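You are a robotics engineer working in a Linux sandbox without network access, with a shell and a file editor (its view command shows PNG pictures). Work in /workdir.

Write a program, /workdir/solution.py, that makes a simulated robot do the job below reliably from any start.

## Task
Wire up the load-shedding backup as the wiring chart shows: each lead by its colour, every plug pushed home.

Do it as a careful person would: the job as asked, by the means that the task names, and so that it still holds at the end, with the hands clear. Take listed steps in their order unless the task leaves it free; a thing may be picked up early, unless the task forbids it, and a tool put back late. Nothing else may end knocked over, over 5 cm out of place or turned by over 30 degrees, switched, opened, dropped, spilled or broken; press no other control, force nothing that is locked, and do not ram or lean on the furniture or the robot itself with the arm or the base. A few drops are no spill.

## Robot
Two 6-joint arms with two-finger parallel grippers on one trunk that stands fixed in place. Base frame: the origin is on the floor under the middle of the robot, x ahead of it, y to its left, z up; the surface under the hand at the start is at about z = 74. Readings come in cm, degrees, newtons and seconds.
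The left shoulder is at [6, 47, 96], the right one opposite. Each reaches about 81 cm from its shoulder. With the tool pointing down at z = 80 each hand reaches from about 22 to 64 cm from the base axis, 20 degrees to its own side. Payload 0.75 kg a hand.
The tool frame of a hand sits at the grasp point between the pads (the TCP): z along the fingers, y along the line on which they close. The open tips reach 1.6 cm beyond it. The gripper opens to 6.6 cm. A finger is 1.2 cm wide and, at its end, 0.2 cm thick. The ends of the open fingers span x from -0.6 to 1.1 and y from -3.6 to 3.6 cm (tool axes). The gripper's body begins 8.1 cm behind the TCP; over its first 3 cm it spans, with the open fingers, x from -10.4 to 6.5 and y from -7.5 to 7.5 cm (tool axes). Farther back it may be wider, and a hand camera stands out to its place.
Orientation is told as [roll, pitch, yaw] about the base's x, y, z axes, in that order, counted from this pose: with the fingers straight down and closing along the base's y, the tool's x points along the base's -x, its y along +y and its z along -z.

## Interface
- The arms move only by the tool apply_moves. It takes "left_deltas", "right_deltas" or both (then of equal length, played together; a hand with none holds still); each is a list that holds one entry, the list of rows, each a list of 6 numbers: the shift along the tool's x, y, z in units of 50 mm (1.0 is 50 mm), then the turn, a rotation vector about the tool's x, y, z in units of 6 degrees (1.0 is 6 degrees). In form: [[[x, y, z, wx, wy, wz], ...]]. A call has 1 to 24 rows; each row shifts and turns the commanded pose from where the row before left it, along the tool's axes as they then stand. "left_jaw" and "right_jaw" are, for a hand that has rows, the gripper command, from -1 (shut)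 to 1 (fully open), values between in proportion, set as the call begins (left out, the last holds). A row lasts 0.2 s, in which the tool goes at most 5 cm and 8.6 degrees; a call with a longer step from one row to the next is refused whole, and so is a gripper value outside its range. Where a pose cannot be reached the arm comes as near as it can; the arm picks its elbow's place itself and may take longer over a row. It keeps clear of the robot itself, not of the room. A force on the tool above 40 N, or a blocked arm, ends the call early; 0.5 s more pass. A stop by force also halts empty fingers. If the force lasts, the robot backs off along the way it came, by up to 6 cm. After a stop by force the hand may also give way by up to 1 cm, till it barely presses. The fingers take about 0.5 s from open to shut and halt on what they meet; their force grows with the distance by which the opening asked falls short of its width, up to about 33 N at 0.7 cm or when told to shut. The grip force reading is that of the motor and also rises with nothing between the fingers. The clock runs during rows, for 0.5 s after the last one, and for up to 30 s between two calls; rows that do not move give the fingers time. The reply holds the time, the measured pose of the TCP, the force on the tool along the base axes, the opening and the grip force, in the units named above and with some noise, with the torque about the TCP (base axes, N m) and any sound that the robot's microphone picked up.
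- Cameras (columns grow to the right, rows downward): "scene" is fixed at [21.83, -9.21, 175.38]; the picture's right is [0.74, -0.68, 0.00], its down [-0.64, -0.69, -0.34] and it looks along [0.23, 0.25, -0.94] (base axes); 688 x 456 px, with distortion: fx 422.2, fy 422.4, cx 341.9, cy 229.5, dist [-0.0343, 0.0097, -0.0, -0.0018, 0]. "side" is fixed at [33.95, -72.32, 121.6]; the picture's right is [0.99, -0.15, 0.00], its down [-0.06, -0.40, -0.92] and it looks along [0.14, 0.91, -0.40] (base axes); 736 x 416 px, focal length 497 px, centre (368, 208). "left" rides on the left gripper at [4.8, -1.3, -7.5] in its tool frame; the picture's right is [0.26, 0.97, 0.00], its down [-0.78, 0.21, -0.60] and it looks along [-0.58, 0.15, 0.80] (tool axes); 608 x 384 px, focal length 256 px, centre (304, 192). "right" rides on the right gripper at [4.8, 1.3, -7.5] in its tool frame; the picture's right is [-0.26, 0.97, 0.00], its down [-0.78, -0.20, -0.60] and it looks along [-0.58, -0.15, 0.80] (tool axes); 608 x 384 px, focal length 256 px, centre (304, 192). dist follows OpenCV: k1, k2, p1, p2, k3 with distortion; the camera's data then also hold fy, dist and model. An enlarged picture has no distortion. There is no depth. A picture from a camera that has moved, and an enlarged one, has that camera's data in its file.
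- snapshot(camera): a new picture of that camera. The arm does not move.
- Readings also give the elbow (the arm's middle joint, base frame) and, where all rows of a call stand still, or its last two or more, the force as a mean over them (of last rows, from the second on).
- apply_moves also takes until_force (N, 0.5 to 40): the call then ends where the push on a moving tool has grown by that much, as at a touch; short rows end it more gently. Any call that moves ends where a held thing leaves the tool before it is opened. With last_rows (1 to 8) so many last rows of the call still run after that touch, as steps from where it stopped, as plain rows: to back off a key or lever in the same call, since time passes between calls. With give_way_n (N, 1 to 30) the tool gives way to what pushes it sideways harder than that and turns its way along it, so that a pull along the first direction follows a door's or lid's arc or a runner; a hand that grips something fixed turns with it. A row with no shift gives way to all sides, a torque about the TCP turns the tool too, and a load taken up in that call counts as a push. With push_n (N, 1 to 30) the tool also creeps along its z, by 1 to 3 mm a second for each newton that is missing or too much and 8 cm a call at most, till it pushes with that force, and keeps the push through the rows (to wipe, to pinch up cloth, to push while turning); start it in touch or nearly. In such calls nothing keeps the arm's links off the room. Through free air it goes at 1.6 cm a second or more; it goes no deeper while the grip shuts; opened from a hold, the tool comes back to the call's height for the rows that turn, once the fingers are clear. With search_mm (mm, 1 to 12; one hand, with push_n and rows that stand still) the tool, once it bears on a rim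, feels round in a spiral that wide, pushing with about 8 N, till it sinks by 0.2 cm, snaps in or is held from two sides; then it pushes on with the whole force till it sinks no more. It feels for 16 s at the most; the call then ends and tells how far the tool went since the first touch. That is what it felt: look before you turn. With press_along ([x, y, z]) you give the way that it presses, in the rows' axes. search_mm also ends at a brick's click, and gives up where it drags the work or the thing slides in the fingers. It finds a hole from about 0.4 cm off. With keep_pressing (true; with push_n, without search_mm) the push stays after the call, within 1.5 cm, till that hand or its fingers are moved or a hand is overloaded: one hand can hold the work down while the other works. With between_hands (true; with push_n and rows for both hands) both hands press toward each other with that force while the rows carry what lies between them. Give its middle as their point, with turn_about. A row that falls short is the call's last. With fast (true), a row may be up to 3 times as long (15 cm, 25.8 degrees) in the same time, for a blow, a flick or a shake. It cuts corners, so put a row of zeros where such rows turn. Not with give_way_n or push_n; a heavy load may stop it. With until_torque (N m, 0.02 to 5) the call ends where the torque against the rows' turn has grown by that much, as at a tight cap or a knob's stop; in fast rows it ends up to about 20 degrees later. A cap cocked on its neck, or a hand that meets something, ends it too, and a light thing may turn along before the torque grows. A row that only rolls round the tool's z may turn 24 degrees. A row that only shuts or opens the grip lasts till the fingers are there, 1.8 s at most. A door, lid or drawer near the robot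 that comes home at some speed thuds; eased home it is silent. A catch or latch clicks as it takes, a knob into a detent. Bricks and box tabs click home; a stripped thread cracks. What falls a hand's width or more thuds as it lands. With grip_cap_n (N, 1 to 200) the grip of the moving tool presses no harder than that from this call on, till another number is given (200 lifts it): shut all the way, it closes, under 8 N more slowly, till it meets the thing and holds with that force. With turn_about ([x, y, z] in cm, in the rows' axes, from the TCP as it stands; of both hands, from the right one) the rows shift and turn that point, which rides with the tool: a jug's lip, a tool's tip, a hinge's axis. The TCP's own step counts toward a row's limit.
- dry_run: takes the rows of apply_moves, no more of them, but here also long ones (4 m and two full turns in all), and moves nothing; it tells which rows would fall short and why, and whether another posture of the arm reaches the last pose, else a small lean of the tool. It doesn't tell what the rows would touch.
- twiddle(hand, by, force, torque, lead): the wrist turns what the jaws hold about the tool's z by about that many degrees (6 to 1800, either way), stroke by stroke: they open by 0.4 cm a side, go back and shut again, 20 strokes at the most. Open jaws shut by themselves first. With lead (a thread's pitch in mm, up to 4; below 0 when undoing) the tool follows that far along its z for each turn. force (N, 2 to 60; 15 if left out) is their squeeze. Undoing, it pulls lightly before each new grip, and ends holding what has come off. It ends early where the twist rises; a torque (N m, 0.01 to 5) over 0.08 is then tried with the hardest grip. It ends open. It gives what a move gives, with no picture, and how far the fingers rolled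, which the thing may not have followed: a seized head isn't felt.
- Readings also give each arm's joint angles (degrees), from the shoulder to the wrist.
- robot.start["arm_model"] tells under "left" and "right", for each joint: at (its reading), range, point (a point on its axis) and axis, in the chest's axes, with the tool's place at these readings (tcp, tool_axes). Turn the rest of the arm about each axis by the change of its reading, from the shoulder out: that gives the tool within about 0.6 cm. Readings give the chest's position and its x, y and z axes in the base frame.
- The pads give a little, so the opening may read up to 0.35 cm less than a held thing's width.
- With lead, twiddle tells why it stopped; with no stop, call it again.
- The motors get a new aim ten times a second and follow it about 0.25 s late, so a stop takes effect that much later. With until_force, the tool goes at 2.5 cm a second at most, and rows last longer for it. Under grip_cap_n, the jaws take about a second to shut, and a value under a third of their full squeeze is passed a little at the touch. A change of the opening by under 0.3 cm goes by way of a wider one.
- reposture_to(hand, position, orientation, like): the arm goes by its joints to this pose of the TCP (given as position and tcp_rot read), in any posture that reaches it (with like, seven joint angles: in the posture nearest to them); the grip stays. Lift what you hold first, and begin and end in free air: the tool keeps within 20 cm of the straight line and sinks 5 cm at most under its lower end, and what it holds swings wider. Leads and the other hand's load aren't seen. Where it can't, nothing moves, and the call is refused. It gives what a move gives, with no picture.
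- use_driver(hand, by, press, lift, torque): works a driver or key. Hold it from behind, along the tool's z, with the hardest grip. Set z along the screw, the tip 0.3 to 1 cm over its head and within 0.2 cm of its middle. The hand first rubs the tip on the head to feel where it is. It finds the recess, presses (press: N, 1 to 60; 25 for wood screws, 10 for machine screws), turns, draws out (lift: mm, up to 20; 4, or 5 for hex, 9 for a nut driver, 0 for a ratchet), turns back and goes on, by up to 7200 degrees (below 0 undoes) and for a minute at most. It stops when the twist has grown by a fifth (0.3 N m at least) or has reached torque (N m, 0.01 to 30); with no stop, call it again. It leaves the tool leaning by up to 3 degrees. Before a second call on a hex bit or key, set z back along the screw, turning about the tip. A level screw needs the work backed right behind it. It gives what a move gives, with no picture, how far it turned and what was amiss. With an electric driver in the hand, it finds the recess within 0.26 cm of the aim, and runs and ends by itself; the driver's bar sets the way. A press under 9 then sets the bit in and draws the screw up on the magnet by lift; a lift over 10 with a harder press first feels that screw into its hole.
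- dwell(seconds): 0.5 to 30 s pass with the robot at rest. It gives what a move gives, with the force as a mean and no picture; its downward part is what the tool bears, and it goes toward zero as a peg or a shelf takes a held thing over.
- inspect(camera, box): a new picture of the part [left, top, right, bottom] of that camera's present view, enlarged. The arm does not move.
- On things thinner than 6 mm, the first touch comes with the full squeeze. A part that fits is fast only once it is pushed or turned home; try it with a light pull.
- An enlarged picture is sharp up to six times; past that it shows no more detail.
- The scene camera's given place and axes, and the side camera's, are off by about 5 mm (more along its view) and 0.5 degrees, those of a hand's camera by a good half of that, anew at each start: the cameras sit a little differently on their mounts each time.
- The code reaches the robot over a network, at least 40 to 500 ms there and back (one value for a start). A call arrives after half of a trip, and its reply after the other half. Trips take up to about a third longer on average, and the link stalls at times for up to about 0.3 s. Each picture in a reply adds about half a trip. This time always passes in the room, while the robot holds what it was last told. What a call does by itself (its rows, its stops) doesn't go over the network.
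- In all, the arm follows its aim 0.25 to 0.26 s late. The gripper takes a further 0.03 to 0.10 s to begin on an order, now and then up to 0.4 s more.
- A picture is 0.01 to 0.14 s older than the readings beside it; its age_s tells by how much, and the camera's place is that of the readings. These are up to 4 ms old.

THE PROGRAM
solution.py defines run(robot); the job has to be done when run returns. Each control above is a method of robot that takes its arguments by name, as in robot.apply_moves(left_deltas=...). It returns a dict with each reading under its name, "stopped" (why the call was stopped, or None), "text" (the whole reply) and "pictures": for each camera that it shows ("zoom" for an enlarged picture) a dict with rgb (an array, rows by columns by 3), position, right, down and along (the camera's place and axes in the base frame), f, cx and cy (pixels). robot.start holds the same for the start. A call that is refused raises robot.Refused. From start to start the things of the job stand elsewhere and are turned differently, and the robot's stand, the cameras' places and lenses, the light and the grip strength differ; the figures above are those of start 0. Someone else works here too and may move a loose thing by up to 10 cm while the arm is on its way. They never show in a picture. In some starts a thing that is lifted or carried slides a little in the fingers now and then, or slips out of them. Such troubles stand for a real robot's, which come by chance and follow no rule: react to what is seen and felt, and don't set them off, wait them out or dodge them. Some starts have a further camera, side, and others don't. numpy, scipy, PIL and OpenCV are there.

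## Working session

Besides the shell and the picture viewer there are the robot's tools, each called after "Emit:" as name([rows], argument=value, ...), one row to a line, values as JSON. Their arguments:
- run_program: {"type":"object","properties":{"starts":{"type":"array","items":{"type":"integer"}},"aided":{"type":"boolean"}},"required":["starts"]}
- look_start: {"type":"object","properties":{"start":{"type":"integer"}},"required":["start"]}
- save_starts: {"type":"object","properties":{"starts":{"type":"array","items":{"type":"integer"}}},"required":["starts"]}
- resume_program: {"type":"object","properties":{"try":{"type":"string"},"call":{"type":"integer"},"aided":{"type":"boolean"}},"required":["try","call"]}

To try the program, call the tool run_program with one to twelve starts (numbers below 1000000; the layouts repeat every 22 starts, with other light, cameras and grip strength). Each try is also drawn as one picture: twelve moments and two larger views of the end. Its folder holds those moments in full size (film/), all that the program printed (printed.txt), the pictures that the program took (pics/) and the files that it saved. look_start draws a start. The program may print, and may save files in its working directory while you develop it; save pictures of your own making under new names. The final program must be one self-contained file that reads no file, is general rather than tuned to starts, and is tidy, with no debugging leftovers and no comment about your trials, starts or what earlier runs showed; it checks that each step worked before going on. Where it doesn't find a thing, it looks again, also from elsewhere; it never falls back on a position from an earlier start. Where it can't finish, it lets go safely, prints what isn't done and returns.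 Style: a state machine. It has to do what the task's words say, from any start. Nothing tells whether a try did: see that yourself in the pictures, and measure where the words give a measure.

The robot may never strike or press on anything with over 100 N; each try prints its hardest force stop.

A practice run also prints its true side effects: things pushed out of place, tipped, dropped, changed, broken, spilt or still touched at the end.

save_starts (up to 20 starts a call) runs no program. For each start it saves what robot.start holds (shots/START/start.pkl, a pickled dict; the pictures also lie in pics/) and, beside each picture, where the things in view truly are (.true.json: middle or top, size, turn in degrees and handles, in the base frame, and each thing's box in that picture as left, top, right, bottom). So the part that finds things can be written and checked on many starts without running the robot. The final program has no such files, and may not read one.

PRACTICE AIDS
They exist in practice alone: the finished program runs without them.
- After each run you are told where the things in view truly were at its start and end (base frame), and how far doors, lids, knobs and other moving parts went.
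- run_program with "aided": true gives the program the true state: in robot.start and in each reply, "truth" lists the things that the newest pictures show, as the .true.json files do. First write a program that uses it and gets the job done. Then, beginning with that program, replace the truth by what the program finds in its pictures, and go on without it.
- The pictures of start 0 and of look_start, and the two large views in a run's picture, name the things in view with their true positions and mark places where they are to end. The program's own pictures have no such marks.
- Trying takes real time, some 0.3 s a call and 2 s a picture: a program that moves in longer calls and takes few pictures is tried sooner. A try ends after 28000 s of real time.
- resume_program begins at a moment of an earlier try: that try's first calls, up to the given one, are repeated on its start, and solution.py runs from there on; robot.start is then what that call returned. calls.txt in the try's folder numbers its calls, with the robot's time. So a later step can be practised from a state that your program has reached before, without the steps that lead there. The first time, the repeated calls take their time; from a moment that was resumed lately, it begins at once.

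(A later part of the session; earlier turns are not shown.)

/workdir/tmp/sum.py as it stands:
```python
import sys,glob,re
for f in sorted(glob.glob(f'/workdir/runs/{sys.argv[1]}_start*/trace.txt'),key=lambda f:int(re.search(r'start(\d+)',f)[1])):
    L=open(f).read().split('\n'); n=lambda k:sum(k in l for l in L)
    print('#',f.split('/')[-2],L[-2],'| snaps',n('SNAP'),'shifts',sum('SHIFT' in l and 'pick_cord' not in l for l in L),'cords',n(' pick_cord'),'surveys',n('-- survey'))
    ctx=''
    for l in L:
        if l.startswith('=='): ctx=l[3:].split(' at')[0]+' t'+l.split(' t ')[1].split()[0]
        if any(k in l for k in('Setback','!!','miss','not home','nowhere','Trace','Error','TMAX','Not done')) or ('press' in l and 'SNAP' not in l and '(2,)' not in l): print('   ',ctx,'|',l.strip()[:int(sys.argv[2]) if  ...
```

```bash
cd /workdir; python3 tmp/sum.py 020
```

```text
# 020_start0 END t 1139.9 pics 160 cpu 50 home 6 | snaps 6 shifts 2 cords 16 surveys 2
    yellow -> FIBRE LAN t189.1 | Setback: the yellow plug no longer lies where it was seen.
    yellow -> FIBRE LAN t205.8 | Setback: the yellow plug no longer lies where it was seen.
    yellow -> FIBRE LAN t223.8 | Setback: the fingers shut to 0.0 cm, not on the yellow lead.
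    yellow -> FIBRE LAN t249.1 | Setback: the yellow plug no longer lies where it was seen.
    yellow -> FIBRE LAN t261.4 | Setback: the yellow plug no longer lies where it was seen.
    red -> ROUTER 12 V t280.4 | Setback: the fingers shut to 0.0 cm, not on the red lead.
    red -> ROUTER 12 V t309.3 | Setback: the fingers shut to 0.0 cm, not on the red lead.
    red -> ROUTER 12 V t331.5 | Setback: the fingers shut to 0.0 cm, not on the red lead.
    red -> ROUTER 12 V t359.9 | Setback: the fingers shut to 0.0 cm, not on the red lead.
    red -> ROUTER 12 V t387.6 | Setback: the fingers shut to 0.0 cm, not on the red lead.
    blue -> FIBRE 9 V t407.3 | Setback: the blue plug no longer lies where it was seen.
    blue -> FIBRE 9 V t419.3 | Setback: the blue plug no longer lies where it was seen.
    blue -> FIBRE 9 V t432.2 | Setback: the fingers shut to 0.0 cm, not on the blue lead.
    blue -> FIBRE 9 V t451.0 | Setback: the blue plug no longer lies where it was seen.
    blue -> FIBRE 9 V t461.7 | Setback: the blue plug no longer lies where it was seen.
    white -> LAMP USB t473.0 | Setback: the white plug no longer lies where it was seen.
    white -> LAMP USB t484.1 | Setback: the white plug no longer lies where it was seen.
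    white -> LAMP USB t497.2 | Setback: the fingers shut to 0.0 cm, not on the white lead.
    white -> LAMP USB t517.3 | Setback: the white plug no longer lies where it was seen.
    white -> LAMP USB t528.5 | Setback: the white plug no longer lies where it was seen.
    white -> LAMP USB t541.7 | Setback: the fingers shut to 0.0 cm, not on the white lead.
    white -> LAMP USB t561.5 | Setback: the white plug no longer lies where it was seen.
    white -> LAMP USB t572.6 | Setback: the white plug no longer lies where it was seen.
    white -> LAMP USB t585.6 | Setback: the fingers shut to 0.0 cm, not on the white lead.
    white -> LAMP USB t605.4 | Setback: the white plug no longer lies where it was seen.
    yellow -> FIBRE LAN t622.4 | Setback: the fingers shut to 0.0 cm, not on the yellow lead.
    yellow -> FIBRE LAN t647.8 | Setback: the yellow plug no longer lies where it was seen.
    yellow -> FIBRE LAN t658.2 | Setback: the yellow plug no longer lies where it was seen.
    yellow -> FIBRE LAN t671.0 | Setback: the fingers shut to 0.0 cm, not on the yellow lead.
    red -> ROUTER 12 V t785.5 | Setback: the fingers shut to 0.0 cm, not on the red lead.
    blue -> FIBRE 9 V t976.1 | Setback: the blue plug no longer lies where it was seen.
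    blue -> FIBRE 9 V t988.4 | Setback: the blue plug no longer lies where it was seen.
    blue -> FIBRE 9 V t1030.6 | Setback: the blue plug no longer lies where it was seen.
    blue -> FIBRE 9 V t1042.2 | Setback: the blue plug has slid in the fingers.
    yellow -> ROUTER WAN t1085.4 | TMAX
    yellow -> ROUTER WAN t1085.4 | Not done: the white lead is not plugged into LAMP USB.
    yellow -> ROUTER WAN t1085.4 | Not done: the white lead is not plugged into BATTERY USB.
    yellow -> ROUTER WAN t1085.4 | Not done: the blue lead is not plugged into BATTERY 9 V.
    yellow -> ROUTER WAN t1085.4 | Not done: the blue lead is not plugged into FIBRE 9 V.
# 020_start1 END t 1118.7 pics 207 cpu 59 home 4 | snaps 9 shifts 11 cords 5 surveys 4
    red -> BATTERY 12 V t462.6 | Setback: the red plug no longer lies where it was seen.
    green -> PHONE LAN t595.8 | Setback: the green plug no longer lies where it was seen.
    red -> BATTERY 12 V t744.4 | Setback: the red plug no longer lies where it was seen.
    red -> BATTERY 12 V t790.7 | Setback: the red plug no longer lies where it was seen.
    red -> BATTERY 12 V t811.9 | Setback: the red plug no longer lies where it was seen.
    red -> BATTERY 12 V t833.6 | Setback: the fingers shut to 0.11 cm, not on the red lead.
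    red -> BATTERY 12 V t833.6 | miss stage [0.16 -0.05 3.20 0.04 -0.03 0.01] at [-16.8 9.0 18.8] rows 4 q [ 59.7  37.8   0.   61.1 -11.4  74.2  47.8] | right joints allow a turn abou
    red -> BATTERY 12 V t833.6 | Setback: the right arm fell short of its goal.
    red -> BATTERY 12 V t860.5 | miss pick [-0.78 -0.62 -3.39 -0.05 0.02 0.00] at [-10.4 8.9 9.0] rows 5 q [ 56.5  37.    0.   91.  -57.7  21.2  76.6] | right joints allow a turn abou
    red -> BATTERY 12 V t860.5 | Setback: the right arm fell short of its goal.
    red -> BATTERY 12 V t868.7 | Setback: the fingers shut to 0.04 cm, not on the red lead.
    red -> BATTERY 12 V t868.7 | The white plug is not home in BATTERY USB.
    red -> BATTERY 12 V t868.7 | The blue plug is not home in FIBRE 9 V.
    red -> BATTERY 12 V t868.7 | The red plug is not home in ROUTER 12 V.
    red -> BATTERY 12 V t868.7 | A blue plug is nowhere to be seen.
    white -> BATTERY USB t1011.7 | !! carry ['pop'] call 635
    white -> BATTERY USB t1011.7 | Setback: the front of BATTERY USB is not seen.
    white -> BATTERY USB t1011.7 | The white plug is not home in LAMP USB.
    white -> BATTERY USB t1011.7 | The blue plug is not home in BATTERY 9 V.
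    white -> BATTERY USB t1011.7 | TMAX
    white -> BATTERY USB t1011.7 | Not done: the white lead is not plugged into LAMP USB.
    white -> BATTERY USB t1011.7 | Not done: the white lead is not plugged into BATTERY USB.
    white -> BATTERY USB t1011.7 | Not done: the blue lead is not plugged into BATTERY 9 V.
    white -> BATTERY USB t1011.7 | Not done: the blue lead is not plugged into FIBRE 9 V.
    white -> BATTERY USB t1011.7 | Not done: the red lead is not plugged into BATTERY 12 V.
    white -> BATTERY USB t1011.7 | Not done: the red lead is not plugged into ROUTER 12 V.
# 020_start2 END t 1023.3 pics 179 cpu 47 home 5 | snaps 5 shifts 2 cords 16 surveys 2
    red -> ROUTER 12 V t28.3 | Setback: the red plug no longer lies where it was seen.
    blue -> FIBRE 9 V t128.7 | Setback: the blue plug no longer lies where it was seen.
    blue -> FIBRE 9 V t139.9 | Setback: the blue plug no longer lies where it was seen.
    blue -> FIBRE 9 V t174.5 | Setback: the blue plug no longer lies where it was seen.
    blue -> FIBRE 9 V t183.4 | Setback: the blue plug no longer lies where it was seen.
    blue -> FIBRE 9 V t194.0 | Setback: the fingers shut to 0.0 cm, not on the blue lead.
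    yellow -> FIBRE LAN t210.2 | Setback: the yellow plug no longer lies where it was seen.
    yellow -> FIBRE LAN t222.3 | Setback: the yellow plug no longer lies where it was seen.
    yellow -> FIBRE LAN t255.9 | Setback: the yellow plug no longer lies where it was seen.
    yellow -> FIBRE LAN t265.1 | Setback: the yellow plug no longer lies where it was seen.
    white -> LAMP USB t299.9 | Setback: the white plug no longer lies where it was seen.
    white -> LAMP USB t311.8 | Setback: the white plug no longer lies where it was seen.
    white -> BATTERY USB t349.0 | Setback: the white plug no longer lies where it was seen.
    white -> BATTERY USB t359.1 | Setback: the white plug no longer lies where it was seen.
    green -> PHONE LAN t392.8 | Setback: the green plug no longer lies where it was seen.
    green -> PHONE LAN t406.0 | Setback: the green plug no longer lies where it was seen.
    green -> PHONE LAN t439.6 | Setback: the green plug no longer lies where it was seen.
    green -> PHONE LAN t448.7 | Setback: the green plug no longer lies where it was seen.
    green -> PHONE LAN t483.2 | Setback: the green plug no longer lies where it was seen.
    green -> PHONE LAN t492.1 | Setback: the green plug no longer lies where it was seen.
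    green -> PHONE LAN t526.2 | Setback: the green plug no longer lies where it was seen.
    green -> PHONE LAN t535.2 | Setback: the green plug no longer lies where it was seen.
    blue -> FIBRE 9 V t649.4 | Setback: the blue plug no longer lies where it was seen.
    blue -> FIBRE 9 V t662.1 | Setback: the blue plug no longer lies where it was seen.
    blue -> FIBRE 9 V t696.7 | Setback: the blue plug no longer lies where it was seen.
    blue -> FIBRE 9 V t705.5 | Setback: the blue plug no longer lies where it was seen.
    white -> LAMP USB t716.0 | Setback: the white plug no longer lies where it was seen.
    white -> LAMP USB t727.4 | Setback: the white plug no longer lies where it was seen.
    white -> BATTERY USB t768.1 | Setback: the white plug no longer lies where it was seen.
    white -> BATTERY USB t782.8 | Setback: the white plug no longer lies where it was seen.
    white -> BATTERY USB t829.4 | Setback: the white plug no longer lies where it was seen.
    white -> BATTERY USB t838.2 | Setback: the white plug no longer lies where it was seen.
    blue -> FIBRE 9 V t852.6 | Setback: the fingers shut to 0.0 cm, not on the blue lead.
    blue -> FIBRE 9 V t868.1 | Setback: the blue plug no longer lies where it was seen.
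    blue -> FIBRE 9 V t877.5 | Setback: the blue plug no longer lies where it was seen.
    blue -> FIBRE 9 V t888.0 | Setback: the fingers shut to 0.0 cm, not on the blue lead.
    green -> PHONE LAN t903.6 | Setback: the green plug no longer lies where it was seen.
    green -> PHONE LAN t915.0 | Setback: the green plug no longer lies where it was seen.
    green -> ROUTER LAN t999.5 | Setback: the green plug is not where it was seen.
    green -> ROUTER LAN t1003.0 | Setback: the green plug is not where it was seen.
    green -> ROUTER LAN t1003.0 | Not done: the white lead is not plugged into LAMP USB.
    green -> ROUTER LAN t1003.0 | Not done: the white lead is not plugged into BATTERY USB.
    green -> ROUTER LAN t1003.0 | Not done: the blue lead is not plugged into BATTERY 9 V.
    green -> ROUTER LAN t1003.0 | Not done: the blue lead is not plugged into FIBRE 9 V.
    green -> ROUTER LAN t1003.0 | Not done: the green lead is not plugged into ROUTER LAN.
# 020_start3 END t 859.0 pics 171 cpu 42 home 8 | snaps 9 shifts 2 cords 9 surveys 4
    white -> LAMP USB t27.9 | Setback: the white plug no longer lies where it was seen.
    white -> LAMP USB t39.2 | Setback: the white plug no longer lies where it was seen.
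    white -> LAMP USB t49.4 | Setback: the fingers shut to 0.0 cm, not on the white lead.
    white -> LAMP USB t65.0 | Setback: the white plug no longer lies where it was seen.
    white -> LAMP USB t74.4 | Setback: the white plug no longer lies where it was seen.
    blue -> FIBRE 9 V t82.8 | Setback: the blue plug no longer lies where it was seen.
    blue -> FIBRE 9 V t91.5 | Setback: the blue plug no longer lies where it was seen.
    blue -> FIBRE 9 V t101.9 | Setback: the fingers shut to 0.0 cm, not on the blue lead.
    blue -> FIBRE 9 V t117.8 | Setback: the blue plug no longer lies where it was seen.
    blue -> FIBRE 9 V t126.7 | Setback: the blue plug no longer lies where it was seen.
    yellow -> FIBRE LAN t168.2 | Setback: the yellow plug no longer lies where it was seen.
    white -> LAMP USB t644.6 | Setback: the white plug no longer lies where it was seen.
    white -> BATTERY USB t699.1 | Setback: the fingers shut to 0.0 cm, not on the white lead.
    white -> BATTERY USB t725.7 | miss carry [3.39 -8.95 1.70 -0.02 -0.04 0.30] at [-11.4 25.4 16.1] rows 16 q [ 20.   13.2   0.  103.9  -1.6  63.8 -18.4] | left joints allow a turn ab
    white -> BATTERY USB t725.7 | Setback: the left arm was stopped in row 13 (left hand): the held thing left the tool; the commanded pose is now the measured one.
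    white -> BATTERY USB t751.0 | !! carry ['pop'] call 507
    white -> BATTERY USB t751.0 | The white plug is not home in LAMP USB.
    white -> LAMP USB t799.1 | Setback: the white plug no longer lies where it was seen.
    white -> LAMP USB t808.8 | Setback: the white plug no longer lies where it was seen.
    white -> LAMP USB t818.4 | Not done: the white lead is not plugged into LAMP USB.
    white -> LAMP USB t818.4 | Not done: the white lead is not plugged into BATTERY USB.
# 020_start4 END t 1139.5 pics 203 cpu 58 home 1 | snaps 7 shifts 0 cords 12 surveys 5
    yellow -> FIBRE LAN t330.8 | Setback: the yellow plug no longer lies where it was seen.
    yellow -> FIBRE LAN t345.4 | Setback: the yellow plug no longer lies where it was seen.
    yellow -> FIBRE LAN t384.5 | Setback: the yellow plug no longer lies where it was seen.
    yellow -> FIBRE LAN t394.8 | Setback: the yellow plug no longer lies where it was seen.
    green -> PHONE LAN t432.3 | Setback: the green plug no longer lies where it was seen.
    green -> ROUTER LAN t490.7 | Setback: the green plug no longer lies where it was seen.
    green -> ROUTER LAN t504.4 | Setback: the green plug no longer lies where it was seen.
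    green -> ROUTER LAN t517.9 | Setback: the fingers shut to 0.0 cm, not on the green lead.
    green -> ROUTER LAN t537.3 | Setback: the green plug no longer lies where it was seen.
    green -> ROUTER LAN t549.3 | Setback: the green plug no longer lies where it was seen.
    green -> ROUTER LAN t562.7 | Setback: the fingers shut to 0.0 cm, not on the green lead.
    green -> ROUTER LAN t587.3 | Setback: the fingers shut to 0.0 cm, not on the green lead.
    green -> ROUTER LAN t606.9 | Setback: the green plug no longer lies where it was seen.
    green -> ROUTER LAN t620.4 | Setback: the fingers shut to 0.0 cm, not on the green lead.
    yellow -> FIBRE LAN t640.1 | Setback: the yellow plug no longer lies where it was seen.
    yellow -> FIBRE LAN t650.6 | Setback: the yellow plug no longer lies where it was seen.
    yellow -> FIBRE LAN t690.0 | Setback: the yellow plug no longer lies where it was seen.
    yellow -> FIBRE LAN t702.6 | Setback: the yellow plug no longer lies where it was seen.
    yellow -> FIBRE LAN t745.4 | Setback: the yellow plug no longer lies where it was seen.
    yellow -> FIBRE LAN t757.0 | Setback: the yellow plug no longer lies where it was seen.
    yellow -> FIBRE LAN t795.5 | Setback: the yellow plug no longer lies where it was seen.
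    green -> ROUTER LAN t805.8 | Setback: the green plug no longer lies where it was seen.
    green -> ROUTER LAN t817.8 | Setback: the green plug no longer lies where it was seen.
    green -> ROUTER LAN t831.6 | Setback: the fingers shut to 0.0 cm, not on the green lead.
    green -> ROUTER LAN t855.8 | Setback: the fingers shut to 0.0 cm, not on the green lead.
    green -> ROUTER LAN t855.8 | The white plug is not home in BATTERY USB.
    green -> ROUTER LAN t855.8 | The blue plug is not home in FIBRE 9 V.
    green -> ROUTER LAN t855.8 | The red plug is not home in ROUTER 12 V.
    green -> ROUTER LAN t855.8 | The green plug is not home in PHONE LAN.
    green -> ROUTER LAN t855.8 | Setback: no hand reaches the white plug.
    green -> ROUTER LAN t855.8 | Setback: no hand reaches the white plug.
< truncated lines 169-242 >
... blue plug.
    blue -> BATTERY 9 V t669.6 | Setback: no hand reaches the blue plug.
    white -> BATTERY USB t678.3 | Setback: the white plug no longer lies where it was seen.
    white -> BATTERY USB t709.6 | !! carry ['pop'] call 413
    white -> BATTERY USB t709.6 | Setback: the white plug slipped out of the fingers.
    white -> BATTERY USB t709.6 | The blue plug is not home in FIBRE 9 V.
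    white -> LAMP USB t774.6 | Setback: the fingers shut to 0.0 cm, not on the white lead.
    red -> ROUTER 12 V t799.3 | Setback: the fingers shut to 0.0 cm, not on the red lead.
    red -> ROUTER 12 V t818.3 | Setback: the red plug no longer lies where it was seen.
    red -> ROUTER 12 V t833.9 | Setback: the red plug no longer lies where it was seen.
    red -> ROUTER 12 V t851.2 | Setback: the fingers shut to 0.0 cm, not on the red lead.
    red -> ROUTER 12 V t870.2 | Setback: the red plug no longer lies where it was seen.
    yellow -> FIBRE LAN t889.0 | Setback: the fingers shut to 0.0 cm, not on the yellow lead.
    yellow -> FIBRE LAN t910.5 | Setback: the yellow plug no longer lies where it was seen.
    yellow -> FIBRE LAN t998.6 | Setback: the fingers shut to 1.79 cm, not on the yellow lead.
    yellow -> FIBRE LAN t1020.8 | Setback: the fingers shut to 0.0 cm, not on the yellow lead.
    green -> PHONE LAN t1068.1 | Setback: the green plug no longer lies where it was seen.
    green -> PHONE LAN t1081.5 | Setback: the green plug no longer lies where it was seen.
    green -> PHONE LAN t1093.7 | TMAX
    green -> PHONE LAN t1093.7 | Not done: the white lead is not plugged into LAMP USB.
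    green -> PHONE LAN t1093.7 | Not done: the white lead is not plugged into BATTERY USB.
    green -> PHONE LAN t1093.7 | Not done: the blue lead is not plugged into BATTERY 9 V.
    green -> PHONE LAN t1093.7 | Not done: the blue lead is not plugged into FIBRE 9 V.
    green -> PHONE LAN t1093.7 | Not done: the red lead is not plugged into BATTERY 12 V.
    green -> PHONE LAN t1093.7 | Not done: the red lead is not plugged into ROUTER 12 V.
    green -> PHONE LAN t1093.7 | Not done: the yellow lead is not plugged into FIBRE LAN.
    green -> PHONE LAN t1093.7 | Not done: the yellow lead is not plugged into ROUTER WAN.
    green -> PHONE LAN t1093.7 | Not done: the green lead is not plugged into ROUTER LAN.
    green -> PHONE LAN t1093.7 | Not done: the green lead is not plugged into PHONE LAN.
# 020_start12 END t 968.1 pics 143 cpu 40 home 4 | snaps 4 shifts 0 cords 17 surveys 1
    white -> LAMP USB t32.4 | Setback: the white plug no longer lies where it was seen.
    white -> LAMP USB t45.8 | Setback: the white plug no longer lies where it was seen.
    white -> LAMP USB t85.5 | Setback: the white plug no longer lies where it was seen.
    white -> LAMP USB t96.2 | Setback: the white plug no longer lies where it was seen.
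    white -> LAMP USB t108.7 | Setback: the fingers shut to 0.0 cm, not on the white lead.
    red -> BATTERY 12 V t127.1 | Setback: the red plug no longer lies where it was seen.
    red -> BATTERY 12 V t138.2 | Setback: the red plug no longer lies where it was seen.
    red -> BATTERY 12 V t150.2 | Setback: the fingers shut to 0.0 cm, not on the red lead.
    red -> BATTERY 12 V t168.3 | Setback: the red plug no longer lies where it was seen.
    red -> BATTERY 12 V t178.8 | Setback: the red plug no longer lies where it was seen.
    blue -> FIBRE 9 V t189.3 | Setback: the blue plug no longer lies where it was seen.
    blue -> FIBRE 9 V t201.3 | Setback: the blue plug no longer lies where it was seen.
    blue -> FIBRE 9 V t214.1 | Setback: the fingers shut to 0.0 cm, not on the blue lead.
    blue -> FIBRE 9 V t237.6 | Setback: the fingers shut to 0.0 cm, not on the blue lead.
    blue -> FIBRE 9 V t261.1 | Setback: the fingers shut to 0.0 cm, not on the blue lead.
    red -> BATTERY 12 V t542.9 | Setback: the red plug no longer lies where it was seen.
    red -> BATTERY 12 V t552.9 | Setback: the red plug no longer lies where it was seen.
    red -> BATTERY 12 V t569.7 | Setback: the fingers shut to 0.0 cm, not on the red lead.
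    red -> BATTERY 12 V t592.8 | Setback: the red plug no longer lies where it was seen.
    red -> BATTERY 12 V t603.5 | Setback: the red plug no longer lies where it was seen.
    white -> LAMP USB t614.2 | Setback: the white plug no longer lies where it was seen.
    white -> LAMP USB t626.2 | Setback: the white plug no longer lies where it was seen.
    white -> LAMP USB t638.2 | Setback: the fingers shut to 0.0 cm, not on the white lead.
    white -> LAMP USB t656.6 | Setback: the white plug no longer lies where it was seen.
    white -> LAMP USB t667.1 | Setback: the white plug no longer lies where it was seen.
    blue -> FIBRE 9 V t679.3 | Setback: the fingers shut to 0.0 cm, not on the blue lead.
    blue -> FIBRE 9 V t698.4 | Setback: the blue plug no longer lies where it was seen.
    blue -> FIBRE 9 V t709.7 | Setback: the blue plug no longer lies where it was seen.
    blue -> FIBRE 9 V t723.0 | Setback: the fingers shut to 0.0 cm, not on the blue lead.
    blue -> FIBRE 9 V t742.5 | Setback: the blue plug no longer lies where it was seen.
    blue -> FIBRE 9 V t753.9 | Setback: the blue plug no longer lies where it was seen.
    blue -> FIBRE 9 V t766.8 | Setback: the fingers shut to 0.0 cm, not on the blue lead.
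    blue -> FIBRE 9 V t785.8 | Setback: the blue plug no longer lies where it was seen.
    blue -> FIBRE 9 V t797.2 | Setback: the blue plug no longer lies where it was seen.
    white -> LAMP USB t810.4 | Setback: the fingers shut to 0.0 cm, not on the white lead.
    white -> LAMP USB t829.1 | Setback: the white plug no longer lies where it was seen.
    white -> LAMP USB t839.6 | Setback: the white plug no longer lies where it was seen.
    white -> LAMP USB t851.5 | Setback: the fingers shut to 0.0 cm, not on the white lead.
    red -> BATTERY 12 V t875.0 | Setback: the fingers shut to 0.0 cm, not on the red lead.
    red -> BATTERY 12 V t898.8 | Setback: the red plug no longer lies where it was seen.
    red -> BATTERY 12 V t909.4 | Setback: the red plug no longer lies where it was seen.
    red -> BATTERY 12 V t926.2 | miss carry [3.33 6.59 8.29 -0.04 0.10 -0.07] at [-12.8 0.8 4.0] rows 12 q [53.3 57.5  0.  49.6 -1.7 71.4 60.7] | left joints allow a turn about the to
    red -> BATTERY 12 V t926.2 | Setback: the left arm was stopped in row 7 (left hand): the held thing left the tool; the commanded pose is now the measured one.
    red -> BATTERY 12 V t926.2 | Not done: the white lead is not plugged into LAMP USB.
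    red -> BATTERY 12 V t926.2 | Not done: the white lead is not plugged into BATTERY USB.
    red -> BATTERY 12 V t926.2 | Not done: the blue lead is not plugged into BATTERY 9 V.
    red -> BATTERY 12 V t926.2 | Not done: the blue lead is not plugged into FIBRE 9 V.
    red -> BATTERY 12 V t926.2 | Not done: the red lead is not plugged into BATTERY 12 V.
    red -> BATTERY 12 V t926.2 | Not done: the red lead is not plugged into ROUTER 12 V.
# 020_start14 END t 1127.2 pics 211 cpu 67 home 4 | snaps 8 shifts 0 cords 10 surveys 8
    blue -> BATTERY 9 V t263.4 | Setback: the blue plug is not where it was seen.
    yellow -> FIBRE LAN t314.9 | Setback: the yellow plug no longer lies where it was seen.
    yellow -> FIBRE LAN t328.2 | Setback: the yellow plug no longer lies where it was seen.
    yellow -> FIBRE LAN t367.1 | Setback: the yellow plug no longer lies where it was seen.
    yellow -> FIBRE LAN t377.4 | Setback: the yellow plug no longer lies where it was seen.
    green -> PHONE LAN t413.1 | Setback: the green plug no longer lies where it was seen.
    green -> PHONE LAN t423.0 | Setback: the green plug no longer lies where it was seen.
    green -> PHONE LAN t458.8 | Setback: the green plug no longer lies where it was seen.
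    green -> PHONE LAN t468.4 | Setback: the green plug no longer lies where it was seen.
    green -> PHONE LAN t504.1 | Setback: the green plug no longer lies where it was seen.
    green -> PHONE LAN t513.3 | Setback: the green plug no longer lies where it was seen.
    green -> PHONE LAN t549.3 | Setback: the green plug no longer lies where it was seen.
    green -> PHONE LAN t558.8 | Setback: the green plug no longer lies where it was seen.
    yellow -> FIBRE LAN t594.6 | press (20, 6) from [-0.23 -0.05 0.00] went [1.21 0.60 -0.13] no 16s q45 [-7.4 67.1] stopped in row 3 (right hand): it sank and bears again, or is held
    yellow -> FIBRE LAN t594.6 | Setback: the yellow plug has slid in the fingers.
    yellow -> FIBRE LAN t699.9 | Setback: the yellow plug no longer lies where it was seen.
    yellow -> FIBRE LAN t711.8 | Setback: the yellow plug no longer lies where it was seen.
    yellow -> FIBRE LAN t780.4 | Setback: the yellow plug no longer lies where it was seen.
    green -> PHONE LAN t831.1 | Setback: the green plug no longer lies where it was seen.
    green -> PHONE LAN t842.3 | Setback: the green plug no longer lies where it was seen.
    green -> PHONE LAN t877.6 | Setback: the green plug no longer lies where it was seen.
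    green -> PHONE LAN t886.8 | Setback: the green plug no longer lies where it was seen.
    green -> PHONE LAN t886.8 | The white plug is not home in BATTERY USB.
    white -> BATTERY USB t941.5 | !! carry ['pop'] call 598
    white -> BATTERY USB t941.5 | Setback: the front of BATTERY USB is not seen.
    white -> BATTERY USB t941.5 | The white plug is not home in LAMP USB.
    white -> BATTERY USB t941.5 | The blue plug is not home in BATTERY 9 V.
    white -> BATTERY USB t941.5 | The red plug is not home in BATTERY 12 V.
    white -> LAMP USB t1038.7 | Setback: the white plug is not where it was seen.
    white -> LAMP USB t1054.4 | Setback: the white plug is not where it was seen.
    red -> BATTERY 12 V t1066.9 | !! carry ['pop'] call 678
    red -> BATTERY 12 V t1066.9 | miss carry [-3.74 8.75 6.40 -0.06 0.01 -0.12] at [-5.8 15.2 5.9] rows 14 q [43.1 38.3  0.  77.4 -4.3 65.8 52.4] | left joints allow a turn about the t
    red -> BATTERY 12 V t1066.9 | Setback: the left arm was stopped in row 9 (left hand): the force on the tool passed its limit at 40 N (the readings are from after the stop); the com
    red -> BATTERY 12 V t1066.9 | TMAX
    red -> BATTERY 12 V t1066.9 | Not done: the white lead is not plugged into LAMP USB.
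    red -> BATTERY 12 V t1066.9 | Not done: the white lead is not plugged into BATTERY USB.
    red -> BATTERY 12 V t1066.9 | Not done: the blue lead is not plugged into BATTERY 9 V.
    red -> BATTERY 12 V t1066.9 | Not done: the red lead is not plugged into BATTERY 12 V.
    red -> BATTERY 12 V t1066.9 | Not done: the green lead is not plugged into ROUTER LAN.
    red -> BATTERY 12 V t1066.9 | Not done: the green lead is not plugged into PHONE LAN.
# 020_start18 END t 1108.7 pics 222 cpu 62 home 3 | snaps 8 shifts 2 cords 15 surveys 9
    red -> ROUTER 12 V t116.6 | Setback: the red plug no longer lies where it was seen.
    red -> ROUTER 12 V t126.1 | Setback: the red plug no longer lies where it was seen.
    red -> BATTERY 12 V t205.5 | Setback: the red plug no longer lies where it was seen.
    blue -> BATTERY 9 V t294.7 | Setback: the blue plug is not where it was seen.
    blue -> BATTERY 9 V t301.0 | Setback: the blue plug no longer lies where it was seen.
    blue -> BATTERY 9 V t313.8 | !! put_down ['pop'] call 229
    blue -> BATTERY 9 V t313.8 | The white plug is not home in BATTERY USB.
    blue -> BATTERY 9 V t313.8 | The blue plug is not home in FIBRE 9 V.
    blue -> BATTERY 9 V t313.8 | A white plug is nowhere to be seen.
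    blue -> FIBRE 9 V t445.9 | Setback: no hand reaches the blue plug.
    blue -> FIBRE 9 V t445.9 | Setback: no hand reaches the blue plug.
    yellow -> ROUTER WAN t513.2 | Setback: the yellow plug is not where it was seen.
    yellow -> ROUTER WAN t518.8 | Setback: the yellow plug no longer lies where it was seen.
    yellow -> ROUTER WAN t560.8 | Setback: the yellow plug no longer lies where it was seen.
    green -> PHONE LAN t571.9 | Setback: the front of PHONE LAN is not seen.
    green -> PHONE LAN t600.6 | Setback: the green plug no longer lies where it was seen.
    green -> PHONE LAN t635.4 | Setback: the green plug no longer lies where it was seen.
    white -> BATTERY USB t749.8 | !! carry ['pop'] call 520
    white -> BATTERY USB t749.8 | Setback: the front of BATTERY USB is not seen.
    white -> BATTERY USB t749.8 | The white plug is not home in LAMP USB.
    white -> BATTERY USB t749.8 | The blue plug is not home in BATTERY 9 V.
    white -> BATTERY USB t749.8 | The red plug is not home in BATTERY 12 V.
    white -> LAMP USB t793.2 | !! carry ['pop'] call 556
    white -> LAMP USB t793.2 | Setback: the front of LAMP USB is not seen.
    white -> BATTERY USB t852.4 | Setback: the white plug is not where it was seen.
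    red -> BATTERY 12 V t860.8 | Setback: the fingers shut to 0.11 cm, not on the red lead.
    red -> BATTERY 12 V t880.2 | Setback: the fingers shut to 0.08 cm, not on the red lead.
    red -> BATTERY 12 V t897.5 | Setback: the fingers shut to 0.04 cm, not on the red lead.
    red -> BATTERY 12 V t915.9 | Setback: the fingers shut to 0.08 cm, not on the red lead.
    red -> BATTERY 12 V t935.0 | Setback: the fingers shut to 0.04 cm, not on the red lead.
    yellow -> ROUTER WAN t951.0 | Setback: the yellow plug no longer lies where it was seen.
    yellow -> ROUTER WAN t990.5 | Setback: the yellow plug no longer lies where it was seen.
    yellow -> ROUTER WAN t1001.9 | Setback: the yellow plug no longer lies where it was seen.
    yellow -> ROUTER WAN t1040.0 | Setback: the yellow plug no longer lies where it was seen.
    yellow -> ROUTER WAN t1040.0 | Setback: no hand reaches the blue plug.
    yellow -> ROUTER WAN t1040.0 | Setback: no hand reaches the blue plug.
    yellow -> ROUTER WAN t1040.0 | Setback: no hand reaches the blue plug.
    yellow -> ROUTER WAN t1040.0 | Setback: no hand reaches the blue plug.
    red -> BATTERY 12 V t1053.5 | Setback: the fingers shut to 0.08 cm, not on the red lead.
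    red -> BATTERY 12 V t1072.5 | Setback: the fingers shut to 0.08 cm, not on the red lead.
    red -> BATTERY 12 V t1091.3 | Setback: the fingers shut to 0.08 cm, not on the red lead.
    red -> BATTERY 12 V t1091.3 | TMAX
    red -> BATTERY 12 V t1091.3 | Not done: the white lead is not plugged into LAMP USB.
    red -> BATTERY 12 V t1091.3 | Not done: the white lead is not plugged into BATTERY USB.
    red -> BATTERY 12 V t1091.3 | Not done: the blue lead is not plugged into BATTERY 9 V.
    red -> BATTERY 12 V t1091.3 | Not done: the blue lead is not plugged into FIBRE 9 V.
    red -> BATTERY 12 V t1091.3 | Not done: the red lead is not plugged into BATTERY 12 V.
    red -> BATTERY 12 V t1091.3 | Not done: the yellow lead is not plugged into FIBRE LAN.
    red -> BATTERY 12 V t1091.3 | Not done: the yellow lead is not plugged into ROUTER WAN.
```

```bash
cd /workdir && wc -l src/*.py && cat src/a_head.py src/b_geom.py
```

```text
   95 src/a_head.py
  117 src/b_geom.py
  161 src/c_panel.py
  189 src/d_plug.py
  150 src/e_find.py
  180 src/f_arm.py
  550 src/g_job.py
    4 src/z_run.py
 1446 total
"""Wire up the load-shedding backup: five leads, ten plugs, each pushed home.

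The hand cameras do all the measuring. The printed fronts of the devices tell where a camera
truly is, the outline of a plug tells how it lies or sits in the fingers, and the arm is steered
by the difference. Lengths are in cm, in the base frame, unless something else is said.
"""
import re
from dataclasses import dataclass

import cv2
import numpy as np
from scipy import ndimage
from scipy.spatial import cKDTree
from scipy.spatial.transform import Rotation

# ---------------------------------------------------------------------------- the things

TABLE_Z = 74.0
SOCKET_HEIGHT = 3.5
BEZEL = (2.2, 1.6)
TIP_REACH, TIP_BACK, TIP_FRONT = 1.6, 0.7, -0.3     # the end of a finger, in the tool's frame

CLEARANCE = 1.1                                     # the fingers open so much wider than a plug
SPECK = np.ones((3, 3), np.uint8)

# The wiring chart: the two sockets of each lead, the one farther left first.
WIRING = {
    "white": ("LAMP USB", "BATTERY USB"),
    "blue": ("BATTERY 9 V", "FIBRE 9 V"),
    "red": ("BATTERY 12 V", "ROUTER 12 V"),
    "yellow": ("FIBRE LAN", "ROUTER WAN"),
    "green": ("ROUTER LAN", "PHONE LAN"),
}


@dataclass(frozen=True)
class Device:
    """A box in the row; y is counted along the row from the middle of the fibre box."""
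    y: float
    width: float
    height: float
    grey: int
    letter_height: float
    sockets: tuple


DEVICES = {
    "LAMP": Device(37.5, 7, 5.5, 175, 1.165, (("USB", 0, "usb-c"),)),
    "BATTERY": Device(19.5, 19, 6.7, 30, 0.82,
                      (("USB", 6, "usb-a"), ("9 V", 0, "barrel"), ("12 V", -6, "barrel"))),
    "FIBRE": Device(0, 12, 6.0, 192, 1.165, (("9 V", 3, "barrel"), ("LAN", -3, "network"))),
    "ROUTER": Device(-18.5, 18, 5.8, 71, 0.9,
                     (("12 V", 6, "barrel"), ("WAN", 0, "network"), ("LAN", -6, "network"))),
    "PHONE": Device(-36, 8, 5.7, 54, 1.055, (("LAN", 0, "network"),)),
}
SOCKETS = {f"{name} {label}": (device.y + y, kind)
           for name, device in DEVICES.items() for label, y, kind in device.sockets}
HOLES = {"usb-c": (0.96, 0.38), "usb-a": (1.31, 0.56), "barrel": (0.66, 0.66),
         "network": (1.3, 0.91)}

# The lettering on the fronts: each sign's pitch and strokes, capitals being 69 high.
LETTERS = {
    "A": (72, "6,-10 35,75 66,-10|24,23 50,23"),
    "B": (72, "14,36 14,65 45,64 57,56 57,49 48,36 14,37 14,5 48,6 60,14 61,24 48,37"),
    "E": (67, "56,64 14,64 14,4 58,5|14,35 53,35"),
    "F": (61, "50,65 13,65 13,-9|13,32 48,32"),
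    "H": (72, "13,78 13,-9|58,78 58,-9|13,36 58,36"),
    "I": (28, "13,78 13,-9"),
    "L": (61, "14,78 14,4 52,4"),
    "M": (83, "12,-9 14,80 41,6 69,80 71,-9"),
    "N": (72, "13,-9 13,73 59,-5 59,78"),
    "O": (78, "39,66 18,58 10,34 19,11 39,3 60,11 69,35 59,59 39,66"),
    "P": (67, "14,-9 14,65 46,63 56,54 56,39 44,30 14,30"),
    "R": (72, "14,-9 14,65 48,64 60,55 59,41 48,32 14,32|43,30 68,-9"),
    "S": (67, "53,58 39,67 21,66 11,53 17,42 53,31 56,17 44,4 22,6 10,15"),
    "T": (61, "6,64 55,64|31,64 31,-9"),
    "U": (72, "14,78 13,21 20,9 37,3 52,10 59,20 59,78"),
    "V": (67, "5,77 33,-5 61,77"),
    "W": (94, "4,80 25,-9 47,74 68,-9 89,80"),
    "Y": (67, "5,78 33,29 62,78|33,30 33,-9"),
    "1": (56, "12,55 31,66 31,5|12,4 48,4"),
    "2": (56, "12,55 19,64 37,66 46,51 40,38 14,15 9,4 47,4"),
    "9": (56, "47,37 30,30 18,30 9,45 16,61 34,67 45,50 45,19 35,4 21,3 13,10"),
    " ": (28, ""),
}
KERNING = {"AT": -7, "WA": -5, "RY": -4}


class Setback(Exception):
    """A step did not work as it should."""


class GiveUp(Exception):
    """The job cannot go on."""


# ---------------------------------------------------------------------------- geometry

UP = np.array([0.0, 0.0, 1.0])
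AHEAD = np.array([1.0, 0.0, 0.0])
FINGERS_DOWN = np.diag([-1.0, 1.0, -1.0])


def turn(rotvec):
    return Rotation.from_rotvec(rotvec).as_matrix()


def rotvec(matrix):
    return Rotation.from_matrix(matrix).as_rotvec()


def euler(roll, pitch, yaw):
    return Rotation.from_euler("xyz", [roll, pitch, yaw], degrees=True).as_matrix()


def wrap(degrees):
    return (degrees + 180) % 360 - 180


def grid(*axes):
    """All points whose coordinates come from the given lists."""
    return np.stack(np.meshgrid(*axes, indexing="ij"), axis=-1).reshape(-1, len(axes))


class Pose:
    """A rigid frame: its axes (the columns of R) and its origin p."""

    def __init__(self, R, p):
        self.R, self.p = np.asarray(R, float), np.asarray(p, float)

    def __matmul__(self, other):
        return Pose(self.R @ other.R, self.R @ other.p + self.p)

    def __call__(self, points):
        return np.asarray(points) @ self.R.T + self.p

    def inverse(self):
        return Pose(self.R.T, -self.R.T @ self.p)

    def shifted(self, by):
        return Pose(self.R, self.p + by)

    def nudged(self, step):
        """Shifted by step[:3] and turned about its origin by the rotation vector step[3:]."""
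        return Pose(turn(step[3:]) @ self.R, self.p + step[:3])

    def minus(self, other):
        """The step that nudges the other pose into this one."""
        return np.r_[self.p - other.p, rotvec(self.R @ other.R.T)]

    @property
    def heading(self):
        return np.degrees(np.arctan2(self.R[1, 0], self.R[0, 0]))


def tool_at(point, pitch, heading=0.0):
    """A hand whose fingers lean forward from straight down by minus the pitch."""
    return Pose(euler(0, pitch, heading) @ FINGERS_DOWN, point)


class View:
    """A picture with the pose of its camera: as read, and as believed to be."""

    def __init__(self, picture):
        self.rgb = np.ascontiguousarray(picture["rgb"], dtype=np.uint8)
        self.f = picture["f"]
        self.centre = np.array([picture["cx"], picture["cy"]]) - 0.5
        axes = np.array([picture["right"], picture["down"], picture["along"]]).T
        self.read = Pose(Rotation.from_matrix(axes).as_matrix(), picture["position"])
        self.pose = self.read

    def project(self, points, pose=None):
        pose = pose or self.pose
        seen = (np.asarray(points, float) - pose.p) @ pose.R
        return seen[..., :2] / np.maximum(seen[..., 2:], 0.5) * self.f + self.centre

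    def inside(self, pixels, margin=0):
        size = np.array(self.rgb.shape[1::-1])
        return np.all((pixels >= margin) & (pixels <= size - 1 - margin), axis=-1)

    def silhouette(self, corners):
        """A mask of the pixels that the convex solid with these corners covers."""
        pixels = (np.clip(self.project(corners), -3000, 3000) * 8).round().astype(np.int32)
        mask = np.zeros(self.rgb.shape[:2], np.uint8)
        return cv2.fillConvexPoly(mask, cv2.convexHull(pixels), 1, shift=3)

    def sample(self, image, pixels, border=0):
        """The image's values at a two-dimensional array of pixel places."""
        pixels = np.clip(pixels, -1e4, 1e4).astype(np.float32)
        return cv2.remap(image, pixels[..., 0], pixels[..., 1], cv2.INTER_LINEAR,
                         borderValue=(border,) * 4)


def solve_pose(pose, prior, spread, misses, rounds=5):
    """The pose near the prior that makes misses(pose), rows in units of noise, robustly small."""
    for slack in np.geomspace(2.0 ** rounds, 2.0, rounds):
        miss = misses(pose)
        slope = np.stack([(misses(pose.nudged(step)) - miss).ravel() / 1e-4
                          for step in np.eye(6) * 1e-4], axis=1)
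        weight = np.repeat((1 + (miss ** 2).sum(1) / slack ** 2) ** -2.0, miss.shape[1])
        firmness = np.linalg.inv(spread)
        normal = slope.T @ (slope * weight[:, None]) + firmness
        pull = slope.T @ (weight * miss.ravel()) + firmness @ pose.minus(prior)
        pose = pose.nudged(-np.linalg.solve(normal, pull))
    return pose, np.linalg.inv(normal)


def spread_of(cm, degrees, axes=np.eye(3)):
    """The covariance of a pose that is unsure by so much along and about the given axes."""
    both = np.kron(np.eye(2), axes)
    return both @ np.diag(np.r_[np.ones(3) * cm, np.radians(np.ones(3) * degrees)] ** 2) @ both.T
```

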